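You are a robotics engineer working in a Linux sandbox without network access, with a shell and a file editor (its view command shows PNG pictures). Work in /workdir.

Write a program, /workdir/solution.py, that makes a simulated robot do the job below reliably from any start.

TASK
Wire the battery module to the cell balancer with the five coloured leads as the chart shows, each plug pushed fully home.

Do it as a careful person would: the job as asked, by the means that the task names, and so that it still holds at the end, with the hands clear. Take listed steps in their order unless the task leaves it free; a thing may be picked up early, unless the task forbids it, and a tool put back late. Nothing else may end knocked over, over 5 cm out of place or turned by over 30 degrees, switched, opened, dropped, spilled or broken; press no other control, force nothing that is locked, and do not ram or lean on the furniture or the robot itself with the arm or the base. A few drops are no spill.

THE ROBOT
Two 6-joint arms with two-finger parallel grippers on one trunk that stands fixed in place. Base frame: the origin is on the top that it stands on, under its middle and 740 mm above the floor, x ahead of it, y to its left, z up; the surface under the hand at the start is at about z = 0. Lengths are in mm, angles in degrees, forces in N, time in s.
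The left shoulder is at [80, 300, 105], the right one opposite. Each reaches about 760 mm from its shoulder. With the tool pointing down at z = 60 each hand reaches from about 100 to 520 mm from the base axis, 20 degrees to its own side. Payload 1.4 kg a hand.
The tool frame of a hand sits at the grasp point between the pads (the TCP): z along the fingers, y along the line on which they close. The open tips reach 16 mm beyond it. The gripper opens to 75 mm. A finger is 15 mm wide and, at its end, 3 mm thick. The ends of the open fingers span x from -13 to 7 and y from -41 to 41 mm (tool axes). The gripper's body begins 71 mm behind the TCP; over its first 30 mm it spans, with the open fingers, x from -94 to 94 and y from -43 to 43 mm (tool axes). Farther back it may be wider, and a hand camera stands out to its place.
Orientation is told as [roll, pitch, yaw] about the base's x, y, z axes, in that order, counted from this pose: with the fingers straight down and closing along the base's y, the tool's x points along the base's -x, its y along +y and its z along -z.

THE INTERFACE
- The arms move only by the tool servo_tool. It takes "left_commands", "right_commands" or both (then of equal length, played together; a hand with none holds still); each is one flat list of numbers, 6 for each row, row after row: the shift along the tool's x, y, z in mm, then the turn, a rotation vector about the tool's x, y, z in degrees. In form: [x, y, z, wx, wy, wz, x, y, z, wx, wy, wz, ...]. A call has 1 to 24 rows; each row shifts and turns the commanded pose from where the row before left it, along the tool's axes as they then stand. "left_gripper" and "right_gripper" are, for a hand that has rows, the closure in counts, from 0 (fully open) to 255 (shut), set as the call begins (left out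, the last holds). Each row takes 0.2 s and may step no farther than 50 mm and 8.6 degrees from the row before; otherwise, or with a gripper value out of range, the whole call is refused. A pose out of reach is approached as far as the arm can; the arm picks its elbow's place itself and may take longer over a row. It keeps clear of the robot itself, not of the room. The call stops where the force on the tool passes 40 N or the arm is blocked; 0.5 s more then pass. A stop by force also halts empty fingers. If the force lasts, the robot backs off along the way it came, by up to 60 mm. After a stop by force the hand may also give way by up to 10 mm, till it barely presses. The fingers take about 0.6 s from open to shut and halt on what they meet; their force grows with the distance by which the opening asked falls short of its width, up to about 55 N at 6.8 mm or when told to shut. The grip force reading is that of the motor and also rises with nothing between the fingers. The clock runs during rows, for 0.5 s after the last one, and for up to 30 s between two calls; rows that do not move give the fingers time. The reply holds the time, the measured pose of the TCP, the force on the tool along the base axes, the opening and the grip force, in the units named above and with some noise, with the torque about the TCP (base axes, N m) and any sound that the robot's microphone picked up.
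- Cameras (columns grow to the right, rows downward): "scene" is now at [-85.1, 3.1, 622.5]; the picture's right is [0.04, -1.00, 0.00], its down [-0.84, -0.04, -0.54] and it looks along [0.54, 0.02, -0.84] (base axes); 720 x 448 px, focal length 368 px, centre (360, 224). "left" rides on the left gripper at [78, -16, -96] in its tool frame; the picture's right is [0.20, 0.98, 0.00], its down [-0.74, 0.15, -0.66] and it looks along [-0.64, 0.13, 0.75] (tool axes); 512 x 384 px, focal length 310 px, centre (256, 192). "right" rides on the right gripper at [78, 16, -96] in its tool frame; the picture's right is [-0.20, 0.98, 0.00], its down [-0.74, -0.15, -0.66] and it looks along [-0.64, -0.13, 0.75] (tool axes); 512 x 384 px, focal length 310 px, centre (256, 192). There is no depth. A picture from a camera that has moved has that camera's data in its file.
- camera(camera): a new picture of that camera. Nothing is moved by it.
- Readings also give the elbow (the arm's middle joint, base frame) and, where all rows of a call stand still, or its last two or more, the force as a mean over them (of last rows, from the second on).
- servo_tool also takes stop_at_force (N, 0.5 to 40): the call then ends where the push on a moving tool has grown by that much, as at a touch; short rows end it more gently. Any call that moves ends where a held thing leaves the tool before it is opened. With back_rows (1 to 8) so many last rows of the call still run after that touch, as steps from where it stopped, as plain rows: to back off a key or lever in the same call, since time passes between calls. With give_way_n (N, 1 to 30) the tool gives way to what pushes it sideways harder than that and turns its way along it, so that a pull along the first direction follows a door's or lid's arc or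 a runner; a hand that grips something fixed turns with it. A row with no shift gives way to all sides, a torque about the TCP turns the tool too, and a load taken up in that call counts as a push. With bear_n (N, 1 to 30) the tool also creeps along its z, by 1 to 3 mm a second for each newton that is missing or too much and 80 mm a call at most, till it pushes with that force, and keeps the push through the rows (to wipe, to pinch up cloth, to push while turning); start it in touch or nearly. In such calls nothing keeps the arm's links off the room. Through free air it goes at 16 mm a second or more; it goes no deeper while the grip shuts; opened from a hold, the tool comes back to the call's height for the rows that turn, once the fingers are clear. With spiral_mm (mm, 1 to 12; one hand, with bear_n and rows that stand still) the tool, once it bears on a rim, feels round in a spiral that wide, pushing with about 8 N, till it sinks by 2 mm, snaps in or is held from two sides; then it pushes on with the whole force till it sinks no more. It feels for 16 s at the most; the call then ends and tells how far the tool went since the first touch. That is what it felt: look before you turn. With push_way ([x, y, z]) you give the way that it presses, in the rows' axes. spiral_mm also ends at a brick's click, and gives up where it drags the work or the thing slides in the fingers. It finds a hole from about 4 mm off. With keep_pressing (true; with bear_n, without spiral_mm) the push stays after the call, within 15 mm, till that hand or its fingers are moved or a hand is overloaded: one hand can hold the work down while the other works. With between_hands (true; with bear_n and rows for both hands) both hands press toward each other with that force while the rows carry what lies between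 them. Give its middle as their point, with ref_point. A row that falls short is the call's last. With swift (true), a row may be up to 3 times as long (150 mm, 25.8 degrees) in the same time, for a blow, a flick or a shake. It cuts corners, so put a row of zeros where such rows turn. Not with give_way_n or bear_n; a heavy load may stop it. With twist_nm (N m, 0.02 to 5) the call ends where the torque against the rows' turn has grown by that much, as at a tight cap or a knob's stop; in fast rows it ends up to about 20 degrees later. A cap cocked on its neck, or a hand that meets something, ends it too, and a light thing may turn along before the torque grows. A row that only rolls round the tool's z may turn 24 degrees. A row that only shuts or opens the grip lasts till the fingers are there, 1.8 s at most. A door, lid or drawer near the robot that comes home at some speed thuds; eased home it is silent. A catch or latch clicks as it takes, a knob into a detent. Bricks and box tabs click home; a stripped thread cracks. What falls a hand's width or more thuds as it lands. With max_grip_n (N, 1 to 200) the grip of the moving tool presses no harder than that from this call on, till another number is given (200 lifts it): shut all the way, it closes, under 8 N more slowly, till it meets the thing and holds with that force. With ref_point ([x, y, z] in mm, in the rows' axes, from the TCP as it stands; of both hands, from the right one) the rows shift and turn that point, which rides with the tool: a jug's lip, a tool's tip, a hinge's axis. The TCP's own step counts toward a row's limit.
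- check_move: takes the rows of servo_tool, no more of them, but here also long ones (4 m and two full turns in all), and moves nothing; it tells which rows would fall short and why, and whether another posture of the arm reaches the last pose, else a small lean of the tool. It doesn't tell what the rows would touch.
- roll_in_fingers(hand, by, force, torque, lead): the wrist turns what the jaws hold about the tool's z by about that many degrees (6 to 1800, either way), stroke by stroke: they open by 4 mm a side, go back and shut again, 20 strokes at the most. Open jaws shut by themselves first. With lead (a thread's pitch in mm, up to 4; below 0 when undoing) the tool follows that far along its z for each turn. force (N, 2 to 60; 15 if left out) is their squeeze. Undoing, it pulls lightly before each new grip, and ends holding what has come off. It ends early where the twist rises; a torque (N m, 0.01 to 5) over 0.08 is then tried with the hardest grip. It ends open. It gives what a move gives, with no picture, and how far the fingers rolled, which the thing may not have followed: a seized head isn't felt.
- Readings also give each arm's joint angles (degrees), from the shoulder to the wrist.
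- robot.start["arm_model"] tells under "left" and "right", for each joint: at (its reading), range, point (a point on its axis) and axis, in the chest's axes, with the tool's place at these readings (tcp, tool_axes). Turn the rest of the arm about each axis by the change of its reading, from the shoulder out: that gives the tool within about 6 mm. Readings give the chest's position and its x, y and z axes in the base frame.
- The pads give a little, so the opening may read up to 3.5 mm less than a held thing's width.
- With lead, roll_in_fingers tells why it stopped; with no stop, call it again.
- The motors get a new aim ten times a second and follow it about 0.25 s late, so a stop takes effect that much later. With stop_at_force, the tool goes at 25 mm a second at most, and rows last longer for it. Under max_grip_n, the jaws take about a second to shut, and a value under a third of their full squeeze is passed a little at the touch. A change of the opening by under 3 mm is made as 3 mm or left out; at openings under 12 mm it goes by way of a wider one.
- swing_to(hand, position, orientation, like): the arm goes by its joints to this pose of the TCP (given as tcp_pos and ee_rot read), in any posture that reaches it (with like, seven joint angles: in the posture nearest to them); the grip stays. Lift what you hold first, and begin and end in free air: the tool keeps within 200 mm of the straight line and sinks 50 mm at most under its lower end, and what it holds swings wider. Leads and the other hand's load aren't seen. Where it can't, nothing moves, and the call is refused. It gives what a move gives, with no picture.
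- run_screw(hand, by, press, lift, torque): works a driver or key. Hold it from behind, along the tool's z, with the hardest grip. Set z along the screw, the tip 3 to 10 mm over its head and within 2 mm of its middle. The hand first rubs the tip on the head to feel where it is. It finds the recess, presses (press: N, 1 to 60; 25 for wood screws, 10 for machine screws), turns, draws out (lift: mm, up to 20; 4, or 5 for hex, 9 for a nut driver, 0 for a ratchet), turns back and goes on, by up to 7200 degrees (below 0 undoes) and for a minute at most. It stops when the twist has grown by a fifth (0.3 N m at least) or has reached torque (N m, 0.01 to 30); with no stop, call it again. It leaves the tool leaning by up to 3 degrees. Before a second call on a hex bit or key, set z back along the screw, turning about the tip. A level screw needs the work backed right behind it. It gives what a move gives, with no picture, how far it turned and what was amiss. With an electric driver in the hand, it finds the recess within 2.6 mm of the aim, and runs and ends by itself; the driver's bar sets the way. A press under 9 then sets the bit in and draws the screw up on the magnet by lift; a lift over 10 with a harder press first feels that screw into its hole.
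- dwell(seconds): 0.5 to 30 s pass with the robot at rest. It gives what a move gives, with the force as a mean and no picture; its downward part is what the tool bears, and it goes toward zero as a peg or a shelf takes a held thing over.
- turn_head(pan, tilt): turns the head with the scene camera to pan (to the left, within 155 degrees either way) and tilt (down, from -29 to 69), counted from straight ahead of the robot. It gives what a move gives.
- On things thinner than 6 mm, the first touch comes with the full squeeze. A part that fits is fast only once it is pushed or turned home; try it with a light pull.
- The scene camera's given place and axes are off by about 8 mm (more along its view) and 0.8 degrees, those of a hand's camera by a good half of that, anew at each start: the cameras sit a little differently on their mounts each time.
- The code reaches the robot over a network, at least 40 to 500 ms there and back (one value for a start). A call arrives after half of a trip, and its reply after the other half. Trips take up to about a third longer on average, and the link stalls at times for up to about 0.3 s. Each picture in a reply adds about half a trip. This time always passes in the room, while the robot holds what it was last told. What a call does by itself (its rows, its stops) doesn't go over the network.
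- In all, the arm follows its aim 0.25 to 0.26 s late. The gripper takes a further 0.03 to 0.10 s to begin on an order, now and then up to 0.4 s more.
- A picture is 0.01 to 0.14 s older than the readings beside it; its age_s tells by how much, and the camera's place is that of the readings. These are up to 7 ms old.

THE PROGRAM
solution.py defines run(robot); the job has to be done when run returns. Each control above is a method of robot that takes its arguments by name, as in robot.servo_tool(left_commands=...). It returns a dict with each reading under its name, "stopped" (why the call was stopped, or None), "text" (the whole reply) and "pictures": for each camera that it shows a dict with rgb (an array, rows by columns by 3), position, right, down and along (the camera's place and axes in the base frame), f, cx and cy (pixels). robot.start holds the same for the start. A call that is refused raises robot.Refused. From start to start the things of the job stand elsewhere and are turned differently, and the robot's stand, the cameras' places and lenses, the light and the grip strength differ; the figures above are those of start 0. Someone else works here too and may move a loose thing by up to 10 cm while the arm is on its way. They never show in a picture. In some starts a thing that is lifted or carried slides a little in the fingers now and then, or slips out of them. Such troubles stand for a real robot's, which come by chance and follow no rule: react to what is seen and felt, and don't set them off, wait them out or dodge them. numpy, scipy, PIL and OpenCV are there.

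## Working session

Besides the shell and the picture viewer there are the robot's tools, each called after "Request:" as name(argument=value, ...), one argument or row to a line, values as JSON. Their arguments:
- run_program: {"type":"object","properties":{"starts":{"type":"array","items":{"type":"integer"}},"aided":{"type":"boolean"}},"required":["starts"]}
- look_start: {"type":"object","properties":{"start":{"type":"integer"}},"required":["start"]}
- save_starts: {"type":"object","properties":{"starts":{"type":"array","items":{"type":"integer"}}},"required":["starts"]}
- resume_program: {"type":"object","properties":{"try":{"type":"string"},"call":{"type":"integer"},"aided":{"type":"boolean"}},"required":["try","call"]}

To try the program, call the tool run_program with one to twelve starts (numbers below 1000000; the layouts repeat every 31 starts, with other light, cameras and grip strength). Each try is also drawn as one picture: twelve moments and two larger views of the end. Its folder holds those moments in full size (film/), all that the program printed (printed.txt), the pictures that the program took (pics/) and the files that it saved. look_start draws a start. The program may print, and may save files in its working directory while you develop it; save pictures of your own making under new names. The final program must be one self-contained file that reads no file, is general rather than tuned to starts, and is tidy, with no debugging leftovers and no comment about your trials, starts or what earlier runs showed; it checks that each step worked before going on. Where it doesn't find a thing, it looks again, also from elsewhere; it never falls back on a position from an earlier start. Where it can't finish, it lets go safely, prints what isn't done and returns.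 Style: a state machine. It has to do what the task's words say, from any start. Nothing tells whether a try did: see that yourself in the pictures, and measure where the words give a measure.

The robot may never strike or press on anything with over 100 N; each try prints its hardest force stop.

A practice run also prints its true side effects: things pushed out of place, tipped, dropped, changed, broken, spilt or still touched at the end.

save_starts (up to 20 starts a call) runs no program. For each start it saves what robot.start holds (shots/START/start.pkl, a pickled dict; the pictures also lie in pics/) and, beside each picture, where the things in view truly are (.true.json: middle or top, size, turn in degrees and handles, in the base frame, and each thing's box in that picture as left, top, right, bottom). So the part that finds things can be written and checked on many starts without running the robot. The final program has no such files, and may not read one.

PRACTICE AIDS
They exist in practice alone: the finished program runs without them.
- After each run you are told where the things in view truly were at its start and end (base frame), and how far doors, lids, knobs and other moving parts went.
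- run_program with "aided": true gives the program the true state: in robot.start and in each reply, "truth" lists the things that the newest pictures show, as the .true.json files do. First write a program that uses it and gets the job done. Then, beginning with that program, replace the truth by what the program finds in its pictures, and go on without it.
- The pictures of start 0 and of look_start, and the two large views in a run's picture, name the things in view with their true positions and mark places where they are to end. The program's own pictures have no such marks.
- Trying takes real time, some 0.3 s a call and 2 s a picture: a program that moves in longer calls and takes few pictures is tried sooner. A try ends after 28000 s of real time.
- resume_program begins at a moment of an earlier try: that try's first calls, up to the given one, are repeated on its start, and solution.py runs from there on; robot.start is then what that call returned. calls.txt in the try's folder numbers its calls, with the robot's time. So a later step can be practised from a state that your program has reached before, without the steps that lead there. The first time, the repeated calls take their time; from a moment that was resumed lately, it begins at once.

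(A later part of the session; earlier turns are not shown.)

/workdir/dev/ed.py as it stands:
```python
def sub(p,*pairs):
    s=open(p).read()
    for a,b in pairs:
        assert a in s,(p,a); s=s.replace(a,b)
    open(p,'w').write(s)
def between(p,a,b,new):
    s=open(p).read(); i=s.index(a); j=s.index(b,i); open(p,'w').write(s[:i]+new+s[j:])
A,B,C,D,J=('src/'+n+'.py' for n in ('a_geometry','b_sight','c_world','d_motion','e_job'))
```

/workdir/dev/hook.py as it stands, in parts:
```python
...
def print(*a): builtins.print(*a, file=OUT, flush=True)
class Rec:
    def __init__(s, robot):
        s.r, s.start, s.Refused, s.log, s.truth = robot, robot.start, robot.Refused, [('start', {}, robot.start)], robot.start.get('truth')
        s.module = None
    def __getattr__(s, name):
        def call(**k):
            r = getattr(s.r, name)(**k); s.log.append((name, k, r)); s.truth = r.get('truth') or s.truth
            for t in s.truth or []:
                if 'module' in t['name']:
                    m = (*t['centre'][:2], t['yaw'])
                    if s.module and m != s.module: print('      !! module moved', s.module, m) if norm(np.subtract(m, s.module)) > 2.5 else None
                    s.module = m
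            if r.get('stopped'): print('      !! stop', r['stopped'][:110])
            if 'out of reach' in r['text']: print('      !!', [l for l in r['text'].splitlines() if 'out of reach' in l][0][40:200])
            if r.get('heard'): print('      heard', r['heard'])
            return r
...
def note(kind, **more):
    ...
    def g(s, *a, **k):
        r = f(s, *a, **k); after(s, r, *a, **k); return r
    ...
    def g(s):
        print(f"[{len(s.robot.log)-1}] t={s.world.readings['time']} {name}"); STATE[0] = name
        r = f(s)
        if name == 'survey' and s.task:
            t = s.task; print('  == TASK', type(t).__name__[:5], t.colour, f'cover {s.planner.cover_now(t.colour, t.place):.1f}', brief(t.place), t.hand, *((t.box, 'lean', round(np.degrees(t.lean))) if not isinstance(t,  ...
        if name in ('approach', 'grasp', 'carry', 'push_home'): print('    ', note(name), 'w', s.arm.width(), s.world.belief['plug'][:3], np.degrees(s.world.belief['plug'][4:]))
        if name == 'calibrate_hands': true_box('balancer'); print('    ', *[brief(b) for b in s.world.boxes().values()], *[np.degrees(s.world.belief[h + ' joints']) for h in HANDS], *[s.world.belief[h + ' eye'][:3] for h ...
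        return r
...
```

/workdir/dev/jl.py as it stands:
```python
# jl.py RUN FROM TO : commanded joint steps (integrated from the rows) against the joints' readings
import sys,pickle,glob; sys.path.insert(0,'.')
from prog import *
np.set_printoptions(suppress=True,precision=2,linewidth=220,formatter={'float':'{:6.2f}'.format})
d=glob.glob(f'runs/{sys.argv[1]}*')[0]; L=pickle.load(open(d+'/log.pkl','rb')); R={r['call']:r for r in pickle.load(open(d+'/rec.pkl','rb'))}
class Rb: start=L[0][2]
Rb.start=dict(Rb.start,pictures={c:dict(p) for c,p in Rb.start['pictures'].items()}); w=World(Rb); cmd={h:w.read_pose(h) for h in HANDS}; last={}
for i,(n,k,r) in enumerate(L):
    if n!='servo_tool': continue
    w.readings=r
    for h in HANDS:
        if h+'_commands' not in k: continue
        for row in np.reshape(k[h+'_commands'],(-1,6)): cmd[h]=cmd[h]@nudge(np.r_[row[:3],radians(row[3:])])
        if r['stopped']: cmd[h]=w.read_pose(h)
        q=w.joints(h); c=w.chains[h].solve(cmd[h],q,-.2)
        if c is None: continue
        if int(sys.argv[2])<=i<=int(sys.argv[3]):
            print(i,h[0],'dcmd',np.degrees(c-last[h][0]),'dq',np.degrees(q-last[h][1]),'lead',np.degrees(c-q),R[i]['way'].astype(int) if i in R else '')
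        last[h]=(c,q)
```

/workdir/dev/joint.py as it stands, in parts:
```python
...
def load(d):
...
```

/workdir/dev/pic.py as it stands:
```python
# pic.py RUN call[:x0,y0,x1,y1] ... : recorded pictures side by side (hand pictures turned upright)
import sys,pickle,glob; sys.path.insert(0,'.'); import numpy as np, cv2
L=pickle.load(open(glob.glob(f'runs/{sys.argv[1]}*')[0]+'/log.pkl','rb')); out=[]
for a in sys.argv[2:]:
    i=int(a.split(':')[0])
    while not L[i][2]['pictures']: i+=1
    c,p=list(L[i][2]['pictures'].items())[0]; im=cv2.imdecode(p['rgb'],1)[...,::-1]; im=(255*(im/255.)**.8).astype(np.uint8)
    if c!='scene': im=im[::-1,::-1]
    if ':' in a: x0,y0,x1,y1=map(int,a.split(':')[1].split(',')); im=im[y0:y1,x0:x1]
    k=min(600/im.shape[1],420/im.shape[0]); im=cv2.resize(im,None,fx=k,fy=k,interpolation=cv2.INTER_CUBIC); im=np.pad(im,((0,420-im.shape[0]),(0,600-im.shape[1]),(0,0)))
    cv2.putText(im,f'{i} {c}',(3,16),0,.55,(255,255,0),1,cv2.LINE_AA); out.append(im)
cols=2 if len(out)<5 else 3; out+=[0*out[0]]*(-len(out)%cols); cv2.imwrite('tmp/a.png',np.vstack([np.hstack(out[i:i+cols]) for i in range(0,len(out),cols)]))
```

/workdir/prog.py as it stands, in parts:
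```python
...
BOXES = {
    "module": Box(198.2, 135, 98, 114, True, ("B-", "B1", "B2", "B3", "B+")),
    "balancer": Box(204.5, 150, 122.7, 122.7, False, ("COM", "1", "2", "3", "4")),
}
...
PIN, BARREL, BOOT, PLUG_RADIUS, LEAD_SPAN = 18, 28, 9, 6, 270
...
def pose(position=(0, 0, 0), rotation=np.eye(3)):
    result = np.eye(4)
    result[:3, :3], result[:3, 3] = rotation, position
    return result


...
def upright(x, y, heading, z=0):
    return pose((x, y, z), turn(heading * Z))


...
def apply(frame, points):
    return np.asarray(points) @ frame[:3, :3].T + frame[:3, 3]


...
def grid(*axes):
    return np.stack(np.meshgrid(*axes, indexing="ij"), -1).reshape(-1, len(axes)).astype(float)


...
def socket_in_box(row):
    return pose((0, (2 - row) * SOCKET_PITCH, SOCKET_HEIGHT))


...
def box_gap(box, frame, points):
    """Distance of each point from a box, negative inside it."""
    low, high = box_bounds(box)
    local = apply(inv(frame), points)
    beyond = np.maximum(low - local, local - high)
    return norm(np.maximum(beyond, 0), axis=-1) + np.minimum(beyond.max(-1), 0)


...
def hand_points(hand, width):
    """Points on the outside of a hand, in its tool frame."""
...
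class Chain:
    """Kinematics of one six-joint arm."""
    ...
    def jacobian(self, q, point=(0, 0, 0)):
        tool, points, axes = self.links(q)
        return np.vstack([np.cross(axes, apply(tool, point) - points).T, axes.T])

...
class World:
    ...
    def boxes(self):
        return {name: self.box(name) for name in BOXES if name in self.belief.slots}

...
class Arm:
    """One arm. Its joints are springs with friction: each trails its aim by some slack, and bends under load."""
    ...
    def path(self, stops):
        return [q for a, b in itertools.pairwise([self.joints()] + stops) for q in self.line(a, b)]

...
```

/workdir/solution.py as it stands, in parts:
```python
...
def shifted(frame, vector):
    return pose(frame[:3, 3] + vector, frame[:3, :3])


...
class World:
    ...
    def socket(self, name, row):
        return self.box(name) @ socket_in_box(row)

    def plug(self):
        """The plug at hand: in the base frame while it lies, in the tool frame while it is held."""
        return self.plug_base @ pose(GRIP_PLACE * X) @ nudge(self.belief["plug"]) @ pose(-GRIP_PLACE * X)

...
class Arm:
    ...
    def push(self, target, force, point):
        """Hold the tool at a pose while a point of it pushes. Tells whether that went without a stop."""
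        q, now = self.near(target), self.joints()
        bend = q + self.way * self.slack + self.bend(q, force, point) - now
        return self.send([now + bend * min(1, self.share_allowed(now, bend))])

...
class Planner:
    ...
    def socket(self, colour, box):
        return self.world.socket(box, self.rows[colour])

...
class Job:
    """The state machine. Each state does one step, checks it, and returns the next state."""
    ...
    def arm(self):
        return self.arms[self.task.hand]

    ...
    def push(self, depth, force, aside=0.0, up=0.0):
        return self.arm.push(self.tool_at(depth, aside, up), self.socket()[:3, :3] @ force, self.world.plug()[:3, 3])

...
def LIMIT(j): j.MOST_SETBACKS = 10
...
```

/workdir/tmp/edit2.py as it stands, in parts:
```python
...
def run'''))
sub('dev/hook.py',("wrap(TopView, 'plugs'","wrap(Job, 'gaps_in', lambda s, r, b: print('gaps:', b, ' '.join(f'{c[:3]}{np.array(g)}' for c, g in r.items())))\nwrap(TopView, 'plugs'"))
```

```bash
cd /workdir && sed -n 568,625p runs/016_start9/out.txt | sed -E 's/ +/ /g; s/\[ /[/g' | grep -v "fit\[" | cut -c1-150; python3 dev/jl.py 016_start9 313 330; python3 dev/pic.py 016_start9 315 317 319 326
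```

```text
[312] t=600.6 carry
 move n=5 at [318.8 388.8 83.8] err [-1.9 -1.4 -1.2] 
 move n=14 at [380.2 151.7 83.1] err [1. 0.9 -0.9] 
 looked tip [-18.9 3. 32.6] true [-21.6 2.2 32.5] p1 h0
 tip [-18.9 3. 32.6] true [-21.6 2.2 32.5] p1 h0 w 10.3 [-0.6 0.1 0.2] [2. -0.1]
[315] t=608.0 enter
 move n=6 at [384. 152.2 48.3] err [0.7 0.6 -0.5] tip [-15.2 0.6 -0.1] true [-17.8 0.7 0.5] p-1 h0
 looked tip [-15.7 1.1 0.2] true [-17.8 0.7 0.5] p-1 h0
 creep err [-0.6 -0.4 0.9] tip [-9.6 -0.3 1.2] true [-10.9 -1.1 1.5] p-1 h0
 looked tip [-9.9 -0.4 1.2] true [-10.9 -1.1 1.5] p-1 h0
 creep err [0.2 -0.2 0.1] tip [-3.8 -0.2 0.4] true [-5.8 -0.7 0.5] p-1 h0
 creep err [-10.9 0.9 2.1] tip [-2.7 2.3 2.4] true [-4.6 0.7 2.5] p1 h-1
 push (4, 0, 0) tip [-1. 4.1 4.8] true [-3.5 1.1 4.5] p1 h-2 F [-17.9, 5.1, 4.1] bend [-6.9 0.3]
 move n=2 at [386.4 156.5 48.4] err [-1.2 1.9 -2.7] tip [-13.1 4.6 -0.8] true [-13.1 5.7 -1. ] p-0 h-1
 feel (0, 0.3) False tip [-11.7 4.6 -0.8] true [-13.1 5.7 -1. ] p-0 h-1
 move n=5 at [381.4 151.9 47.4] err [-1.2 0.5 -1.4] tip [-17.2 0.5 -1.4] true [-19.9 -0. -2. ] p-0 h0
 looked tip [-17.6 0.8 -1.4] true [-19.9 -0. -2. ] p-0 h0
 creep err [0.1 0.1 1.1] tip [-8.9 0.1 1.4] true [-10.9 -1.1 1.5] p-1 h0
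 looked tip [-9.4 0.1 1.3] true [-10.9 -1.1 1.5] p-1 h0
 creep err [-0.3 -0.9 -0. ] tip [-4.4 -0.9 0.3] true [-6. -1.7 0.5] p-1 h0
 creep err [-10.3 0.4 1.6] tip [-2.2 1.6 1.9] true [-4.7 -0.3 2. ] p-0 h-1
 push (4, 0, 0) tip [-0.2 2.8 3.6] true [-3.6 0.1 4. ] p-0 h-2 F [-18.1, 3.5, 5.0] bend [-5.8 0.2]
 move n=2 at [386.6 158.3 47.8] err [-1.1 3.8 -3.3] tip [-12.1 6.6 -1.6] true [-12.8 8.2 -2. ] p-0 h0
 feel (0, 0.3) False tip [-11.2 6.6 -1.6] true [-12.8 8.2 -2. ] p-0 h0
 move n=5 at [383.9 151.6 51.1] err [1.4 0.3 0.3] tip [-14.5 0.1 2.5] true [-17.9 -0.2 2.5] p-1 h0
 looked tip [-15. 0.2 2.3] true [-17.9 -0.2 2.5] p-1 h0
 creep err [-1.1 -0.7 -0.9] tip [-10.2 -0.6 1.3] true [-13. -1.8 1.5] p-1 h0
 looked tip [-10.4 -0.9 1.3] true [-13. -1.8 1.5] p-1 h0
 creep err [-0. 1.4 0.6] tip [-3.8 1.4 2.8] true [-6.7 0.4 3.5] p-1 h0
 creep err [-7.4 0.6 2.5] tip [0.7 1.5 4.7] true [-1.6 0.3 5. ] p-0 h-1
 push (4, 0, 0) tip [3.2 2. 7.2] true [-0.6 0.2 7. ] p-0 h-1 F [-15.3, 5.2, 1.4] bend [-5.8 0.1]
 push (10, 0, 0) tip [4.2 3.1 8.4] true [-0.6 0.2 8. ] p-0 h-1 F [-23.6, 7.6, 3.0] bend [-11. 1.9]
 move n=2 at [389.5 155.5 47.5] err [-1.1 0.7 -3.7] tip [-9.1 3.1 -1.6] true [-10.2 4.9 -2. ] p-0 h0
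 feel (0, 2.2) False tip [-10.6 3.1 -1.6] true [-10.2 4.9 -2. ] p-0 h0
 move n=5 at [385.2 151.6 47.1] err [0.7 0.1 -0.1] tip [-15.3 0.1 -1.6] true [-15.9 -0.5 -1.5] p-1 h0
 looked tip [-15.1 0.2 -1.2] true [-15.9 -0.5 -1.5] p-1 h0
 creep err [-0. -1.8 0.2] tip [-9.3 -1.8 -1.4] true [-10.1 -2.2 -1.5] p-1 h0
 looked tip [-9.3 -1.8 -1.2] true [-10.1 -2.2 -0.5] p-1 h0
 creep err [-1.6 0.5 0.9] tip [-5.5 0.7 -0.7] true [-6.8 -0.6 -1. ] p-0 h0
 creep err [-13.9 2.1 3.2] tip [-5.5 3.8 1.6] true [-7.5 1.5 1.5] p1 h-2
313 l dcmd [ -2.62  -8.75 -13.06  23.04  -1.22  -3.17] dq [ -2.60  -7.63 -11.17  21.53  -0.72  -2.78] lead [  0.21   2.49  -2.03   1.66  -0.81  -1.55] 
314 l dcmd [ 79.87  22.96 -19.27  -2.54  90.44  91.40] dq [ 80.29  25.37 -20.74  -0.75  92.56  90.70] lead [ -0.21   0.08  -0.56  -0.14  -2.92  -0.84] 
316 l dcmd [  0.48   2.04   6.44 -10.71   0.97  -1.09] dq [  0.25   2.31   6.40 -11.35   1.11  -1.56] lead [  0.02  -0.20  -0.52   0.50  -3.06  -0.38] [-1  1 -1 -1 -1 -1]
318 l dcmd [ -0.90   0.68  -0.97  -0.72  -0.67  -1.44] dq [ -0.61   0.68  -0.98  -0.58  -0.13  -1.15] lead [ -0.27  -0.20  -0.51   0.37  -3.60  -0.67] [-1  1 -1 -1 -1 -1]
320 l dcmd [ -1.05   0.69  -1.00  -0.25  -0.95  -1.10] dq [ -1.20   0.29  -0.71  -0.69  -1.38  -1.36] lead [ -0.12   0.21  -0.80   0.80  -3.17  -0.40] [-1  1 -1 -1 -1 -1]
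321 l dcmd [ -1.30   1.65  -1.74  -1.02  -0.07  -1.87] dq [ -0.38   0.44  -1.35   1.92  -0.15  -1.49] lead [ -1.04   1.42  -1.19  -2.14  -3.09  -0.79] [-1  1 -1 -1 -1 -1]
322 l dcmd [ -0.78   0.19  -0.97  -3.13   1.37  -0.08] dq [ -0.10  -0.03  -0.06  -0.14   0.67  -0.89] lead [ -1.72   1.64  -2.10  -5.13  -2.38   0.01] [-1  1 -1 -1 -1 -1]
323 l dcmd [  3.45  -4.03   4.82   5.53   0.29   3.74] dq [  1.22  -0.98   2.11   0.53  -0.11   3.38] lead [  0.51  -1.41   0.60  -0.12  -1.97   0.37] [ 1 -1  1 -1  1  1]
324 l dcmd [  0.51   1.07  -0.82   0.72  -0.64   0.87] dq [  1.19  -0.30   0.65   0.08   0.43   1.73] lead [ -0.17  -0.04  -0.87   0.52  -3.05  -0.49] [-1  1 -1 -1 -1 -1]
326 l dcmd [ -1.00   0.76  -1.12  -0.92  -0.20  -1.20] dq [ -1.04   0.51  -1.13  -0.93  -0.26  -1.74] lead [ -0.13   0.21  -0.86   0.53  -2.98   0.05] [-1  1 -1 -1 -1 -1]
328 l dcmd [ -0.64   0.68  -0.47  -0.92  -0.10  -0.58] dq [ -0.49   0.90  -0.85  -0.45   0.01  -0.11] lead [ -0.27  -0.01  -0.49   0.06  -3.09  -0.42] [-1  1 -1 -1 -1 -1]
329 l dcmd [ -1.63   1.09  -1.12  -1.88  -0.62  -2.58] dq [ -0.47  -0.13  -0.11  -0.13  -0.08  -1.95] lead [ -1.43   1.20  -1.50  -1.70  -3.63  -1.05] [-1  1 -1 -1 -1 -1]
330 l dcmd [ -0.78   0.17  -0.96  -3.12   1.38  -0.09] dq [ -0.24  -0.04  -0.15  -0.20   0.13  -1.47] lead [ -1.97   1.42  -2.32  -4.61  -2.39   0.33] [-1  1 -1 -1 -1 -1]
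```

View /workdir/tmp/a.png

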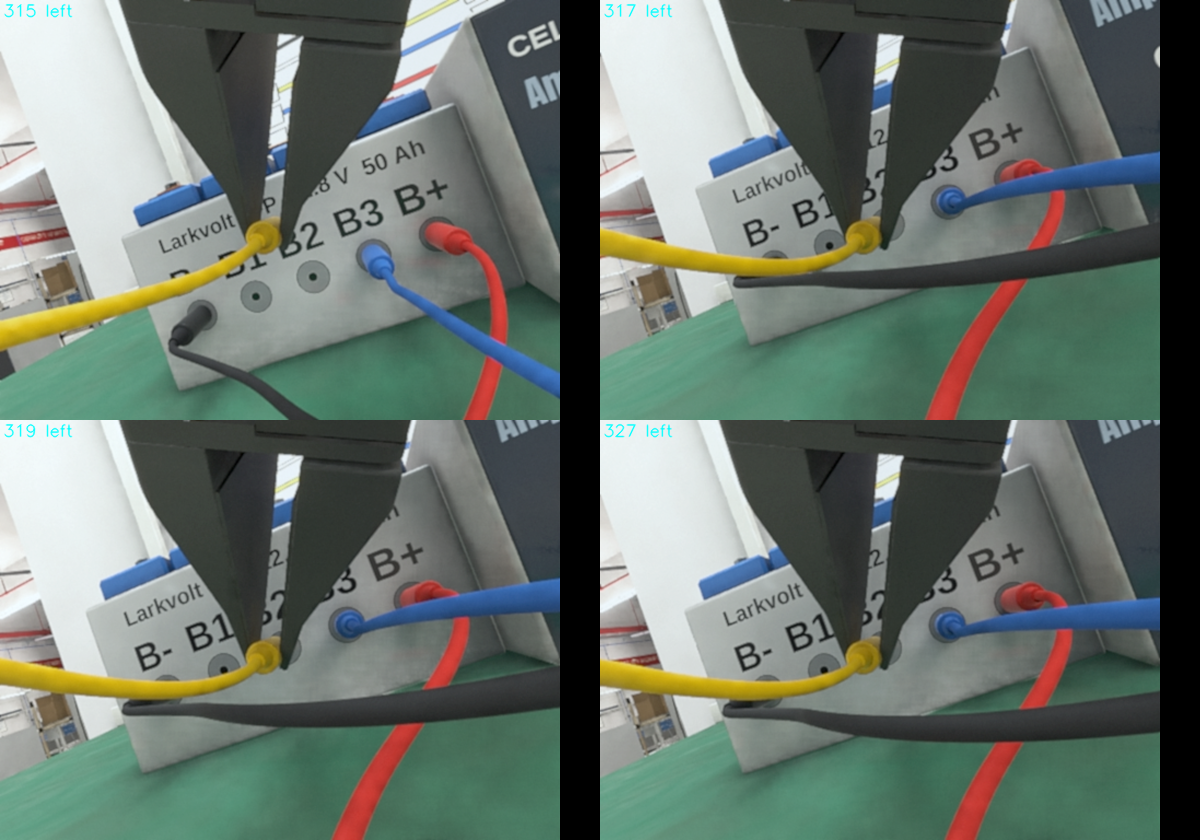

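```bash
cd /workdir && cat > dev/touch.py <<'EOF'
# touch.py RUN call... : where the balancer's edges lie in the tool frame (tool placed by the true plug where known)
import sys,pickle,glob; sys.path.insert(0,'.')
from prog import *
np.set_printoptions(suppress=True,precision=0,linewidth=220)
d=glob.glob(f'runs/{sys.argv[1]}*')[0]; L=pickle.load(open(d+'/log.pkl','rb')); R=pickle.load(open(d+'/rec.pkl','rb'))
ROW=dict(black=0,white=1,yellow=2,blue=3,red=4)
mod=[t for t in L[0][2]['truth'] if 'module' in t['name']][0]; M=upright(*mod['centre'][:2],radians(mod['yaw']+90))@pose(-67.5*X)
Bp=pickle.load(open('tmp/boxes.pkl','rb'))[int(d.split('start')[1])%31][1]; Bl=upright(min((419.5,369.5),key=lambda v:abs(v-Bp[0,3])),round((Bp[1,3]+38)/50)*50-38,0)
for c in map(int,sys.argv[2:]):
    r=[r for r in R if r['call']==c][-1]; S=(M if r['box']=='module' else Bl)@socket_in_box(ROW[r['colour']])
    bel=r['bel'].copy(); bel[:3,3]+=apply(r['tru'],PIN*X)-apply(bel,PIN*X) if r['tru'][0,0]>0 else 0
    tool=S@bel@inv(r['plug']); b=BOXES['balancer']
    E=np.vstack([grid(0,np.linspace(-b.width/2,b.width/2,200),b.top),grid(0,(b.width/2,-b.width/2),np.linspace(0,b.top,100)),grid(np.linspace(0,100,100),b.width/2,b.top)])
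    P=apply(inv(tool)@Bl,E); H=hand_points(r['hand'],11); g=box_gap(b,Bl,apply(tool,H))
    print(c,r['hand'],r['box'],round(np.degrees(r['lean'])),'depth',apply(r['tru'],PIN*X)[0].round(),'gap',g.min().round(1),'at',H[g.argmin()],'corner',apply(inv(tool)@Bl,(0,b.width/2,b.top)), 'top edge',[P[i] for i in [np.argmin(np.abs(P[:200,1]-y)) for y in (-43,0,43)]])
EOF
python3 dev/touch.py 016_start9 321 322 329 330; for r in 016_start2 016_start6; do grep -n -B3 "!! stop" runs/$r/out.txt | grep -E "push_home|stop" | cut -c1-60; done
```

```text
321 left module 30 depth -5.0 gap 3.0 at [-80. -43. -68.] corner [-82. -44. -72.] top edge [array([-82., -44., -72.]), array([-82., -44., -72.]), array([-82., -44., -72.])]
322 left module 30 depth -4.0 gap 2.4 at [-80. -43. -68.] corner [-82. -43. -72.] top edge [array([-82., -43., -72.]), array([-82., -43., -72.]), array([-82., -43., -72.])]
329 left module 30 depth -5.0 gap 2.2 at [-80. -43. -68.] corner [-84. -42. -71.] top edge [array([-84., -43., -71.]), array([-84., -42., -71.]), array([-84., -42., -71.])]
330 left module 30 depth -4.0 gap 1.7 at [-80. -43. -68.] corner [-83. -42. -70.] top edge [array([-83., -43., -71.]), array([-83., -42., -70.]), array([-83., -42., -70.])]
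769:      !! stop stopped in row 2 (right hand): the force o
841-[479] t=765.4 push_home
844:      !! stop stopped in row 2 (right hand): the force o
363:      !! stop stopped in row 2 (right hand): the force o
```

```bash
cd /workdir && python3 - <<'EOF'
import pickle,glob,numpy as np,subprocess
for run in ('016_start2','016_start6','015_start3','016_start12'):
    R=pickle.load(open(f'runs/{run}/rec.pkl','rb'))
    cs=[r['call'] for r in R if r['kind']=='push' and r['box']=='balancer' and abs(r['lean'])>.5 and r['force'][0] in (15,24) and r['tru'] is not None and r['tru'][0,0]>0]
    print(run); print(subprocess.run(['python3','dev/touch.py',run]+list(map(str,cs)),capture_output=True,text=True).stdout.replace('array',''))
EOF
```

```text
016_start2
370 right balancer -42 depth 17.0 gap 10.7 at [-94.  43. -68.] corner [-138.   72.  -95.] top edge [([-64., -43., -24.]), ([-92.,   0., -50.]), ([-119.,   43.,  -77.])]
372 right balancer -42 depth 18.0 gap 10.1 at [-94.  43. -68.] corner [-138.   72.  -96.] top edge [([-64., -43., -24.]), ([-91.,   0., -51.]), ([-119.,   43.,  -77.])]
427 right balancer -42 depth 14.0 gap 9.6 at [-94.  14. -68.] corner [-104.   20.  -65.] top edge [([-64., -43., -24.]), ([-92.,   0., -52.]), ([-104.,   20.,  -65.])]
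429 right balancer -42 depth 14.0 gap 9.8 at [-94.  14. -68.] corner [-104.   20.  -65.] top edge [([-65., -43., -23.]), ([-92.,   0., -52.]), ([-104.,   20.,  -65.])]
480 right balancer -42 depth 14.0 gap 11.4 at [-94.  43. -68.] corner [-122.   46.  -79.] top edge [([-65., -43., -23.]), ([-93.,   0., -50.]), ([-120.,   43.,  -77.])]

016_start6
195 right balancer -42 depth 16.0 gap 10.2 at [-94.  43. -68.] corner [-121.   47.  -80.] top edge [([-64., -43., -23.]), ([-91.,   0., -50.]), ([-118.,   43.,  -77.])]
197 right balancer -42 depth 16.0 gap 9.9 at [-94.  43. -68.] corner [-121.   47.  -80.] top edge [([-65., -43., -23.]), ([-91.,  -0., -50.]), ([-118.,   43.,  -77.])]

015_start3
72 right balancer -30 depth 14.0 gap 13.3 at [-7.  7. 12.] corner [-89.  18. -44.] top edge [([-63., -43., -21.]), ([-82.,   0., -38.]), ([-89.,  18., -44.])]
99 right balancer -42 depth 14.0 gap 14.7 at [-94.  43. -68.] corner [-140.   74.  -91.] top edge [([-66., -43., -22.]), ([-94.,   0., -47.]), ([-121.,   43.,  -73.])]
221 right balancer -42 depth 14.0 gap 13.1 at [-94.  43. -68.] corner [-123.   48.  -77.] top edge [([-66., -43., -22.]), ([-93.,   0., -48.]), ([-119.,   43.,  -74.])]

016_start12
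251 right balancer -42 depth 18.0 gap 6.7 at [-94.  43. -68.] corner [-119.   47.  -83.] top edge [([-61., -43., -27.]), ([-89.,  -0., -54.]), ([-116.,   43.,  -80.])]
```

```bash
cd /workdir && python3 dev/jl.py 016_start2 476 482 | cut -c1-175; python3 - <<'EOF'
import pickle,sys; sys.path.insert(0,'.')
from prog import *
np.set_printoptions(suppress=True,precision=1,linewidth=200)
L=pickle.load(open('runs/016_start2/log.pkl','rb'))
for i in list(range(476,483))+list(range(425,431)): r=L[i][2]; print(i,r['right_joint angles'],r['right_contact_force'],r['right_wrist_torque'],r['right_ee_rot'],r['right_tcp_pos'])
print(np.array(L[0][2]['arm_model']['right']['range'])[Chain.JOINTS].T)
print(L[481][2]['text'][:700])
EOF
```

```text
476 r dcmd [ -0.73   0.87  -0.84  -0.79  -0.47  -1.24] dq [ -0.71   0.89  -0.67  -0.91  -0.53  -1.36] lead [  0.28   0.44  -1.36   2.32  -1.36   0.12] [-1  1 -1 -1 -1 -1]
477 r dcmd [ -1.48   1.58  -1.73  -1.73  -0.56  -2.13] dq [ -1.54   1.50  -1.95  -1.02  -0.61  -2.24] lead [  0.34   0.52  -1.14   1.61  -1.31   0.23] [-1  1 -1 -1 -1 -1]
478 r dcmd [ -0.49   0.17  -1.04  -3.52   0.31  -0.29] dq [ -0.35   0.14  -0.13  -0.71  -0.11  -0.37] lead [  0.20   0.55  -2.05  -1.20  -0.90   0.31] [-1  1 -1 -1 -1 -1]
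479 r dcmd [ -0.73   0.26  -1.57  -5.30   0.38  -0.43] dq [ -0.77   0.69  -0.64  -1.51  -0.21  -0.69] lead [  0.24   0.12  -2.99  -4.99  -0.31   0.58] [-1  1 -1 -1 -1 -1]
480 r dcmd [ -1.22   1.01  -2.09  -5.29  -0.24  -1.28] dq [ -0.09   0.13  -0.12  -0.20   0.21  -0.25] lead [ -0.89   1.00  -4.96 -10.09  -0.76  -0.45] [-1  1 -1 -1 -1 -1]
481 r dcmd [ -0.30  -0.13  -0.90  -3.77   0.34   0.06] dq [ -0.03  -0.02  -0.03  -0.07   0.09  -0.03] lead [ -1.16   0.88  -5.82 -13.78  -0.51  -0.35] [-1  1 -1 -1 -1 -1]
482 r dcmd [  1.51  -1.03   5.53  16.08   0.00   0.70] dq [  0.35  -0.15  -0.29   2.30  -0.51   0.35] lead [  0.00   0.00   0.00   0.00   0.00   0.00] [0 0 0 0 0 0]
476 [39.3, 6.0, 0.0, 132.1, 15.5, 143.0, 5.4] [-2.6, -1.4, 0.1] [-0.03, -0.01, -0.05] [-51.2, -30.6, 35.6] [371.2, -213.3, 46.7]
477 [37.8, 7.6, 0.0, 130.2, 14.3, 142.4, 3.1] [-2.6, -2.1, 0.2] [0.03, -0.05, -0.05] [-51.3, -30.3, 35.6] [383.2, -214.0, 48.5]
478 [37.5, 7.7, 0.0, 130.0, 13.8, 142.3, 2.8] [-6.9, -3.3, 0.3] [0.04, -0.01, -0.05] [-51.3, -30.7, 35.5] [385.9, -214.3, 48.9]
479 [36.7, 8.4, 0.0, 129.3, 12.4, 142.0, 2.1] [-11.4, -4.4, -0.5] [0.12, -0.03, -0.05] [-51.3, -31.6, 35.2] [393.0, -214.2, 49.4]
480 [36.6, 8.5, 0.0, 129.2, 12.0, 142.2, 1.7] [-31.4, -9.8, 0.3] [1.4, -2.96, 2.94] [-51.6, -31.6, 35.3] [394.1, -214.6, 50.0]
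481 [36.5, 8.5, 0.0, 129.2, 11.9, 142.3, 1.7] [-32.3, -10.1, -0.3] [1.22, -2.43, 2.46] [-51.7, -31.7, 35.3] [394.5, -214.7, 50.5]
482 [37.0, 8.3, 0.0, 129.0, 14.3, 141.8, 2.1] [-1.5, 1.5, -0.5] [-0.1, 0.14, -0.07] [-51.1, -30.1, 35.4] [389.6, -214.6, 49.4]
425 [42.3, 14.0, 0.0, 121.2, 24.0, 144.6, 11.7] [-8.2, -4.4, 0.2] [0.07, -0.04, -0.1] [-51.2, -30.1, 34.6] [386.0, -179.6, 48.6]
426 [41.7, 14.2, 0.0, 121.0, 22.5, 144.6, 10.9] [-12.6, -3.3, -1.6] [0.09, -0.07, -0.11] [-51.3, -31.0, 34.3] [391.3, -180.2, 49.1]
427 [41.5, 14.3, 0.0, 120.9, 22.2, 144.6, 10.2] [-27.2, -10.4, -0.1] [1.38, -2.55, 2.73] [-51.5, -30.8, 34.6] [392.8, -181.0, 49.5]
428 [41.4, 14.2, 0.0, 120.9, 22.1, 144.7, 10.2] [-31.9, -8.7, -0.1] [1.19, -2.15, 2.36] [-51.6, -31.0, 34.5] [393.1, -181.1, 50.2]
429 [41.4, 14.2, 0.0, 120.9, 22.0, 144.8, 10.2] [-32.6, -7.0, 1.0] [1.07, -1.76, 1.95] [-51.7, -31.1, 34.5] [393.5, -181.3, 50.7]
430 [41.8, 14.1, 0.0, 120.5, 24.4, 143.8, 10.8] [-0.9, 2.7, -0.4] [-0.12, 0.13, -0.06] [-50.7, -29.5, 34.5] [388.2, -179.9, 49.0]
[[-148.  -88.    2.  -88.    2. -118.]
 [ 173.  118.  175.   88.  178.  118.]]
time: 767.5
left_tcp_pos: [201.1, 487.8, 171.9]
left_ee_rot: [-4.5, -25.7, 59.4]
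left_contact_force: [0.4, -1.4, -1.2]
left_wrist_torque: [0.06, 0.02, 0.06]
left_width: 19.6
left_finger_force: 0.0
left_joint angles: [-55.8, -21.5, 0.0, 112.4, 63.1, 87.1, 3.2]
left_elbow: [16.9, 235.9, 351.1]
right_tcp_pos: [394.5, -214.7, 50.5]
right_ee_rot: [-51.7, -31.7, 35.3]
right_contact_force: [-32.3, -10.1, -0.3]
right_wrist_torque: [1.22, -2.43, 2.46]
right_width: 10.1
right_finger_force: 59.1
right_joint angles: [36.5, 8.5, 0.0, 129.2, 11.9, 142.3, 1.7]
right_elbow: [107.1, -264.9, 365.9]
right joints allow a turn about the tool's z of: [120.0, -120.0]
chest position: [-0.2, -0.1, 105.0]
chest axes:
```

```bash
cd /workdir && cat > dev/tq.py <<'EOF'
# tq.py RUN HAND call... : joint leads implied by the force reading
import pickle,sys,glob; sys.path.insert(0,'.')
from prog import *
np.set_printoptions(suppress=True,precision=1,linewidth=200)
d=glob.glob(f'runs/{sys.argv[1]}*')[0]; L=pickle.load(open(d+'/log.pkl','rb')); h=sys.argv[2]; c=Chain(L[0][2],h)
for i in map(int,sys.argv[3:]):
    r=L[i][2]; q=radians(r[h+'_joint angles'])[Chain.JOINTS]; W=np.r_[r[h+'_contact_force'],1000*np.array(r[h+'_wrist_torque'])]
    print(i,'q',np.degrees(q),'lead',np.degrees(-c.jacobian(q).T@W/Arm.STIFFNESS),'F',W[:3],'T',W[3:]/1000)
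EOF
python3 dev/tq.py 016_start2 right 477 478 479 480 481 425 426 427 428 429; python3 dev/tq.py 016_start6 right 193 194 195 196 197 198; python3 dev/jl.py 016_start6 193 198 | cut -c112-175; python3 dev/tq.py 015_start0 left 31 32 33 34 77 78 79 80 81 82;  python3 dev/jl.py 015_start0 31 34 | cut -c112-175; python3 dev/jl.py 015_start0 77 82 | cut -c112-175
```

```text
477 q [ 37.8   7.6 130.2  14.3 142.4   3.1] lead [ 0.4 -0.1 -0.7 -3.  -1.5 -0. ] F [-2.6 -2.1  0.2] T [ 0.  -0.1 -0.1]
478 q [ 37.5   7.7 130.   13.8 142.3   2.8] lead [ 0.4 -0.2 -1.6 -7.3 -1.9  0.3] F [-6.9 -3.3  0.3] T [ 0.  -0.  -0.1]
479 q [ 36.7   8.4 129.3  12.4 142.    2.1] lead [  0.4  -0.5  -2.7 -11.5  -1.9  -0.1] F [-11.4  -4.4  -0.5] T [ 0.1 -0.  -0.1]
480 q [ 36.6   8.5 129.2  12.  142.2   1.7] lead [ -1.7   1.1  -4.7 -12.6  -0.2  -2.8] F [-31.4  -9.8   0.3] T [ 1.4 -3.   2.9]
481 q [ 36.5   8.5 129.2  11.9 142.3   1.7] lead [ -1.3   0.6  -5.4 -16.7  -0.6  -2.2] F [-32.3 -10.1  -0.3] T [ 1.2 -2.4  2.5]
425 q [ 42.3  14.  121.2  24.  144.6  11.7] lead [ 0.4 -0.3 -1.9 -8.9 -1.3  0.1] F [-8.2 -4.4  0.2] T [ 0.1 -0.  -0.1]
426 q [ 41.7  14.2 121.   22.5 144.6  10.9] lead [ -0.2  -0.7  -2.8 -11.6   1.2  -0.6] F [-12.6  -3.3  -1.6] T [ 0.1 -0.1 -0.1]
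427 q [ 41.5  14.3 120.9  22.2 144.6  10.2] lead [ -1.8   0.9  -4.1 -11.9   0.8  -2.2] F [-27.2 -10.4  -0.1] T [ 1.4 -2.5  2.7]
428 q [ 41.4  14.2 120.9  22.1 144.7  10.2] lead [ -2.3   0.5  -4.9 -16.8   2.4  -1.9] F [-31.9  -8.7  -0.1] T [ 1.2 -2.1  2.4]
429 q [ 41.4  14.2 120.9  22.  144.8  10.2] lead [ -2.5   0.5  -4.8 -18.1   2.8  -1.8] F [-32.6  -7.    1. ] T [ 1.1 -1.8  1.9]
193 q [ 45.7  14.8 120.1  23.4 148.7  15.4] lead [ 0.4 -0.4 -1.3 -5.6 -0.5  0.7] F [-4.  -3.3 -0.8] T [-0.   0.1 -0. ]
194 q [ 44.8  15.2 119.7  22.  148.4  14.8] lead [ 0.1 -0.5 -1.9 -9.2  0.2  1.5] F [-7.7 -3.5 -0.1] T [-0.   0.3 -0. ]
195 q [ 44.5  15.4 119.4  21.5 148.6  14. ] lead [-1.9  0.8 -2.7 -9.3  2.9 -2.1] F [-21.3  -5.3   1.6] T [ 1.1 -1.1  1.6]
196 q [ 44.4  15.4 119.4  21.6 148.7  14.1] lead [ -1.4   0.4  -4.6 -15.4   2.6  -1.3] F [-26.8 -11.8  -0.5] T [ 1.4 -1.5  2.3]
197 q [ 44.3  15.4 119.4  21.4 148.8  14.1] lead [ -2.5   0.7  -4.9 -17.2   3.4  -1.3] F [-32.3 -10.1   0.6] T [ 1.4 -1.7  2.5]
198 q [ 44.3  15.3 119.4  21.4 148.9  14.1] lead [ -2.5   0.7  -4.9 -16.8   4.5  -1.9] F [-32.6 -10.9   0.2] T [ 1.7 -1.7  2.7]
.48   0.33  -0.75  -3.58   0.50  -0.45] [-1  1 -1 -1 -1 -1]
.54   0.15  -1.72  -7.23   1.98  -0.41] [-1  1 -1 -1 -1 -1]
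.60   0.60  -3.22 -12.11   2.30  -1.27] [-1  1 -1 -1 -1 -1]
.99   0.44  -3.97 -16.05   3.21  -1.38] [-1  1 -1 -1 -1 -1]
.25   0.37  -4.64 -19.03   3.92  -1.41] [-1  1 -1 -1 -1 -1]
.51   0.30  -5.15 -21.30   4.43  -1.43] [-1  1 -1 -1 -1 -1]
31 q [ 54.1  12.2 116.   24.5 132.8  38.1] lead [ 0.4 -0.2 -1.2 -5.8 -1.6  0.2] F [-3.4  4.1 -0.4] T [-0.  -0.1  0.1]
32 q [ 54.   12.2 115.9  24.4 132.9  38. ] lead [-1.4  0.8 -0.8 -3.2  1.9 -1.2] F [-10.    3.2   1.4] T [-0.7 -0.9 -0.4]
33 q [ 53.8  12.2 115.9  24.3 133.1  37.9] lead [-2.6  0.8 -2.5 -9.8  3.9 -1. ] F [-19.8   7.4   0.5] T [-1.2 -1.6 -0.9]
34 q [ 53.7  12.2 115.8  24.3 133.3  37.9] lead [ -2.8   0.4  -4.3 -17.4   4.9  -0.3] F [-26.4  12.4  -1.2] T [-1.4 -1.9 -1.2]
77 q [ 44.6   7.2 130.   18.9 145.8  15. ] lead [ 0.8 -0.3 -1.8 -7.9 -2.3  0.4] F [-5.8  5.6 -0.3] T [-0.1 -0.   0.1]
78 q [ 43.8   7.5 129.8  16.9 145.6  14. ] lead [-0.2 -0.5 -2.2 -9.9  0.   0.4] F [-10.4   2.5  -0.5] T [0.1 0.  0.1]
79 q [ 43.6   7.8 129.6  16.5 145.8  13.8] lead [ -0.1  -0.9  -3.9 -15.8   0.7  -0. ] F [-16.8   5.3  -2. ] T [-0.1 -0.1  0.1]
80 q [ 43.2   8.4 129.   16.  145.9  12.7] lead [ -1.3   0.4  -4.5 -15.6   2.   -0.9] F [-26.3  10.3   0.3] T [-1.3 -1.4 -2. ]
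81 q [ 43.2   8.4 129.   16.  145.9  12.8] lead [ -1.1  -0.2  -5.7 -20.5   1.7  -0.2] F [-29.5  11.7  -1.3] T [-1.1 -1.3 -1.8]
82 q [ 43.    8.3 129.   15.7 145.9  12.6] lead [ -1.8  -0.2  -5.8 -21.2   2.8  -0.2] F [-32.5   9.7  -1. ] T [-1.  -1.4 -1.9]
35   0.48  -0.62  -0.92  -0.50  -0.29] [-1  1 -1 -1 -1 -1]
14   0.69  -1.60  -3.99   1.30  -0.48] [-1  1 -1 -1 -1 -1]
27   0.70  -2.68  -9.04   3.93  -0.84] [-1  1 -1 -1 -1 -1]
32   0.87  -3.74 -13.23   5.96  -1.14] [-1  1 -1 -1 -1 -1]
33   0.01  -0.84  -0.71  -1.12  -0.41] [-1  1 -1 -1 -1 -1]
35  -0.08  -2.17  -3.96  -0.08   0.09] [-1  1 -1 -1 -1 -1]
78  -0.11  -3.24  -7.92   0.48   0.06] [-1  1 -1 -1 -1 -1]
47  -0.09  -4.28 -12.46   0.64   0.07] [-1  1 -1 -1 -1 -1]
68  -0.15  -5.05 -15.45   1.22   0.17] [-1  1 -1 -1 -1 -1]
77  -0.16  -5.59 -17.62   1.73   0.47] [-1  1 -1 -1 -1 -1]
```

```bash
cd /workdir && head -20 dev/res17.py; ls runs/016_start2; sed -n 476,484p runs/016_start2/calls.txt | cut -c1-120; head -3 runs/016_start2/calls.txt | cut -c1-150
```

```text
ST={'arm_model': {'left': {'at': [0.49, 25.08, 0.0, 76.13, 79.14, 89.35, 0.59], 'range': [[-148.0, 173.0], [-88.0, 118.0], [0.0, 0.0], [2.0, 175.0], [-88.0, 88.0], [2.0, 178.0], [-118.0, 118.0]], 'point': [[60.0, 300.0, -40.9], [80.0, 299.8, 0.0], [80.0, 299.8, 0.0], [191.9, 298.9, 239.1], [443.9, 296.7, 250.4], [482.9, 296.4, 176.1], [443.2, 296.3, 141.1]], 'axis': [[0.0, 0.0, -1.0], [0.0085, 1.0, 0.0], [0.0, 0.0, 0.0], [0.0085, 1.0, 0.0], [0.0085, 1.0, 0.0], [0.9999, -0.0085, -0.006], [0.0061, 0.0113, 0.9999]], 'slides': [False, False, False, False, False, False, False], 'tcp': [398.4, 294.8, 10.4], 'tool_axes': [[-1.0, -0.0017, 0.0061], [-0.0018, 0.9999, -0.0112], [-0.0061, -0.0113, -0.9999]]}, 'right': {'at': [0.48, 25.93, 0.0, 73.84, 80.85, 89.34, 0.55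], 'range': [[-148.0, 173.0], [-88.0, 118.0], [0.0, 0.0], [2.0, 175.0], [-88.0, 88.0], [2.0, 178.0], [-118.0, 118.0]], 'point': [[60.0, -300.0, -40.9], [80.0, -299.8, 0.0], [80.0, -299.8, 0.0], [195.5, -298.8, 237.4], [447.1, -296.7, 255.0], [485.8, -296.4, 180.5], [445.9, -296.4, 145.7]], 'axis': [[0.0, 0.0, 1.0], [-0.0084, 1.0, 0.0], [0.0, 0.0, 0.0], [-0.0084, 1.0, 0.0], [-0.0084, 1.0, 0.0], [-0.9999, -0.0084, 0.0109], [-0.011, 0.0115, -0.9999]], 'slides': [False, False, False, False, False, False, False], 'tcp': [400.4, -294.8, 15.2], 'tool_axes': [[-0.9999, 0.0013, 0.0111], [0.0014, 0.9999, 0.0115], [-0.011, 0.0115, -0.9999]]}}, 'chest position': [-0.3, -0.0, 105.1]}
CMD={'left': [[357.8405578146471, 190.09123755734413, 53.303903581726956], [[-0.6854616050582024, 0.020787931945291223, 0.7278119605203469], [-0.0027738557675619857, 0.99951053852686, -0.031160697969179574], [-0.7281034910747328, -0.023378307449077613, -0.6850684352862879]]], 'right': [[240.0, -150.0, 130.0], [[-0.38302222155948923, -0.8660254037844386, 0.32139380484326985], [-0.6634139481689385, 0.5000000000000002, 0.5566703992264194], [-0.6427876096865394, 0.0, -0.7660444431189781]]]}
calls.txt
film
film.png
log.pkl
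out.txt
pics
printed.txt
rec.pkl
solution.py
476 761.5 s servo_tool
477 763.4 s servo_tool
478 764.4 s servo_tool
479 765.4 s servo_tool
480 766.5 s servo_tool
481 767.5 s servo_tool
482 768.8 s servo_tool
483 769.8 s servo_tool
484 770.8 s servo_tool
1 4.6 s servo_tool
2 4.8 s camera
3 9.8 s servo_tool
```

```bash
cd /workdir && cat > tmp/edit3.py <<'EOF'
import sys; sys.path.insert(0,'dev')
from ed import *
sub('dev/hook.py',
("""        s.module = None
""","""        s.module, s.old = None, []
        if 'RESUME' in globals():
            def dec(r): return dict(r, pictures={c: dict(p, rgb=cv2.imdecode(p['rgb'], 1)) for c, p in r['pictures'].items()})
            s.old = [(n, k, dec(r)) for n, k, r in pickle.load(open(f'/workdir/runs/{RESUME[0]}/log.pkl', 'rb'))[:RESUME[1] + 1]]
            s.start = s.old[0][2]; s.log = [s.old[0]]; s.truth = s.start.get('truth')
"""),
("""            r = getattr(s.r, name)(**k); s.log""","""            i = len(s.log); assert i >= len(s.old) or s.old[i][0] == name, f'diverged at {i}'
            r = s.old[i][2] if i < len(s.old) else getattr(s.r, name)(**k); s.log"""))
EOF
python3 tmp/edit3.py; sed '/^# ================= dev hook/,$d' runs/016_start2/solution.py > tmp/p016.py
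cat > dev/mkres.sh <<'EOF'
#!/bin/sh
# mkres.sh RUNDIR CALL EXTRA.py : solution.py = that run's own program + present hook + replay up to CALL + extra
cd /workdir; sed '/^# ================= dev hook/,$d' runs/$1/solution.py > solution.py; cat dev/hook.py >> solution.py
sed -n '/^def LIMIT/,$p' runs/$1/solution.py | sed '/^RESUME/,$d' >> solution.py; echo "RESUME = ('$1', $2)" >> solution.py; cat $3 >> solution.py
EOF
chmod +x dev/mkres.sh
cat > tmp/x1.py <<'EOF'
_old = Job.push_home
def push_home(s):
    if len(s.robot.log) <= RESUME[1]: return _old(s)
    for f in (12, 15, 18, 21, 24, 27, 30):
        S = s.socket(); ok = s.arm.push(shifted(s.arm.tool(), 1 * S[:3, 0]), S[:3, 0] * f, s.world.plug()[:3, 3]); r = s.world.readings
        builtins.print(f, note('x'), r[s.task.hand + '_contact_force'], r[s.task.hand + '_wrist_torque'], s.arm.heard_snap, ok)
        if s.arm.heard_snap or not ok: break
Job.push_home = push_home
EOF
sh dev/mkres.sh 016_start2 479 tmp/x1.py; tail -22 solution.py | head -12
```

```text
    except Exception: print(traceback.format_exc())
    finally:
        print('END t', JOB.world.readings['time'], 'cpu', round(time.process_time() - t0), 'setbacks', JOB.setbacks)
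        builtins.print('seated', sum(map(len, JOB.world.seated.values())), 'setbacks', JOB.setbacks)
        if not os.environ.get('OUTF'): rec.save()
def LIMIT(j): j.MOST_SETBACKS = 10
_ph = Job.push_home
SKIP = [1, 3]
def push_home(s):
    n = sum(map(len, s.world.seated.values()))
    if n in SKIP and not s.arm.heard_snap: SKIP.remove(n); return s.let_go
    return _ph(s)
```

Request:
resume_program(
  try="016_start2",
  call=479,
  aided=true,
)

```text
start 2: the program ran to its end; ended at 803 s after 7 calls; force stops 2, the hardest at 41 N; side effects: bw blue lead b is still touched; picture: runs/017_start2/film.png
truly, at the start (base frame, mm): black balance lead middle [273.0, 57.0, 2.0]; black banana plug middle [380.0, 79.0, 6.0], turned -97.0 degrees; black banana plug middle [372.0, 10.0, 6.0], turned -97.0 degrees; white balance lead middle [248.0, -161.0, 2.0]; white banana plug middle [358.0, -160.0, 6.0], turned -108.0 degrees; white banana plug middle [336.0, -227.0, 6.0], turned -108.0 degrees; yellow balance lead middle [291.0, 280.0, 2.0]; yellow banana plug middle [400.0, 260.0, 6.0], turned -119.0 degrees; yellow banana plug middle [366.0, 199.0, 6.0], turned -119.0 degrees; blue balance lead middle [348.0, -304.0, 2.0]; blue banana plug middle [462.0, -313.0, 6.0], turned -122.0 degrees; blue banana plug middle [425.0, -372.0, 6.0], turned -122.0 degrees; red balance lead middle [230.0, -101.0, 4.0]; red banana plug middle [324.0, -42.0, 6.0], turned -77.0 degrees; red banana plug middle [339.0, -110.0, 6.0], turned -75.0 degrees; tapped module middle [524.0, 23.0, 57.0], turned -85.0 degrees
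truly, at the end (base frame, mm): black balance lead middle [336.0, -12.0, 18.0]; black banana plug middle [441.0, 83.0, 40.0], turned -85.0 degrees; black banana plug middle [410.0, -120.0, 40.0], turned -90.0 degrees; white balance lead middle [408.0, -31.0, 33.0]; white banana plug middle [444.0, 50.0, 40.0], turned 95.0 degrees; white banana plug middle [410.0, -154.0, 40.0], turned -90.0 degrees; yellow balance lead middle [364.0, -95.0, 31.0]; yellow banana plug middle [447.0, 16.0, 40.0], turned -85.0 degrees; yellow banana plug middle [410.0, -188.0, 40.0], turned -90.0 degrees; blue balance lead middle [339.0, -257.0, 19.0]; blue banana plug middle [402.0, -223.0, 40.0], turned -88.0 degrees; red balance lead middle [342.0, -149.0, 19.0]; red banana plug middle [453.0, -52.0, 40.0], turned -85.0 degrees; red banana plug middle [410.0, -256.0, 40.0], turned -91.0 degrees; tapped module middle [524.0, 23.0, 57.0], turned -85.0 degrees; wiring chart middle [721.0, -83.0, 183.0], turned -88.0 degrees
12 tip [17.8 -1.7  2.4] true [14.  0.  0.] p-0 h0 [-20.0, -7.0, -0.7] [0.65, -1.66, 1.58] False True
15 tip [18.2 -2.   2.9] true [14.  0.  0.] p-0 h0 [-23.2, -6.2, -1.4] [0.7, -1.74, 1.67] False True
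18 tip [18.4 -1.7  3.5] true [14.  0.  0.] p-0 h0 [-25.6, -6.1, 0.0] [0.6, -1.55, 1.65] False True
21 tip [18.7 -1.8  3.9] true [14.  0.  0.] p-0 h0 [-29.4, -7.9, -1.5] [0.65, -2.03, 2.15] False True
24 tip [19.1 -2.4  4.2] true [14.  0.  0.] p-0 h0 [-31.9, -7.1, -0.9] [0.64, -1.82, 1.86] False True
27 tip [19.4 -2.5  4.7] true [14.  0.  0.] p-0 h0 [-32.5, -5.2, -0.4] [0.47, -1.86, 1.98] False True
30 tip [12.  -2.1  0.2] true [10. -0.  0.] p-0 h2 [-1.8, 1.6, -1.2] [-0.1, 0.1, 0.02] False False
seated 8 setbacks 5
```

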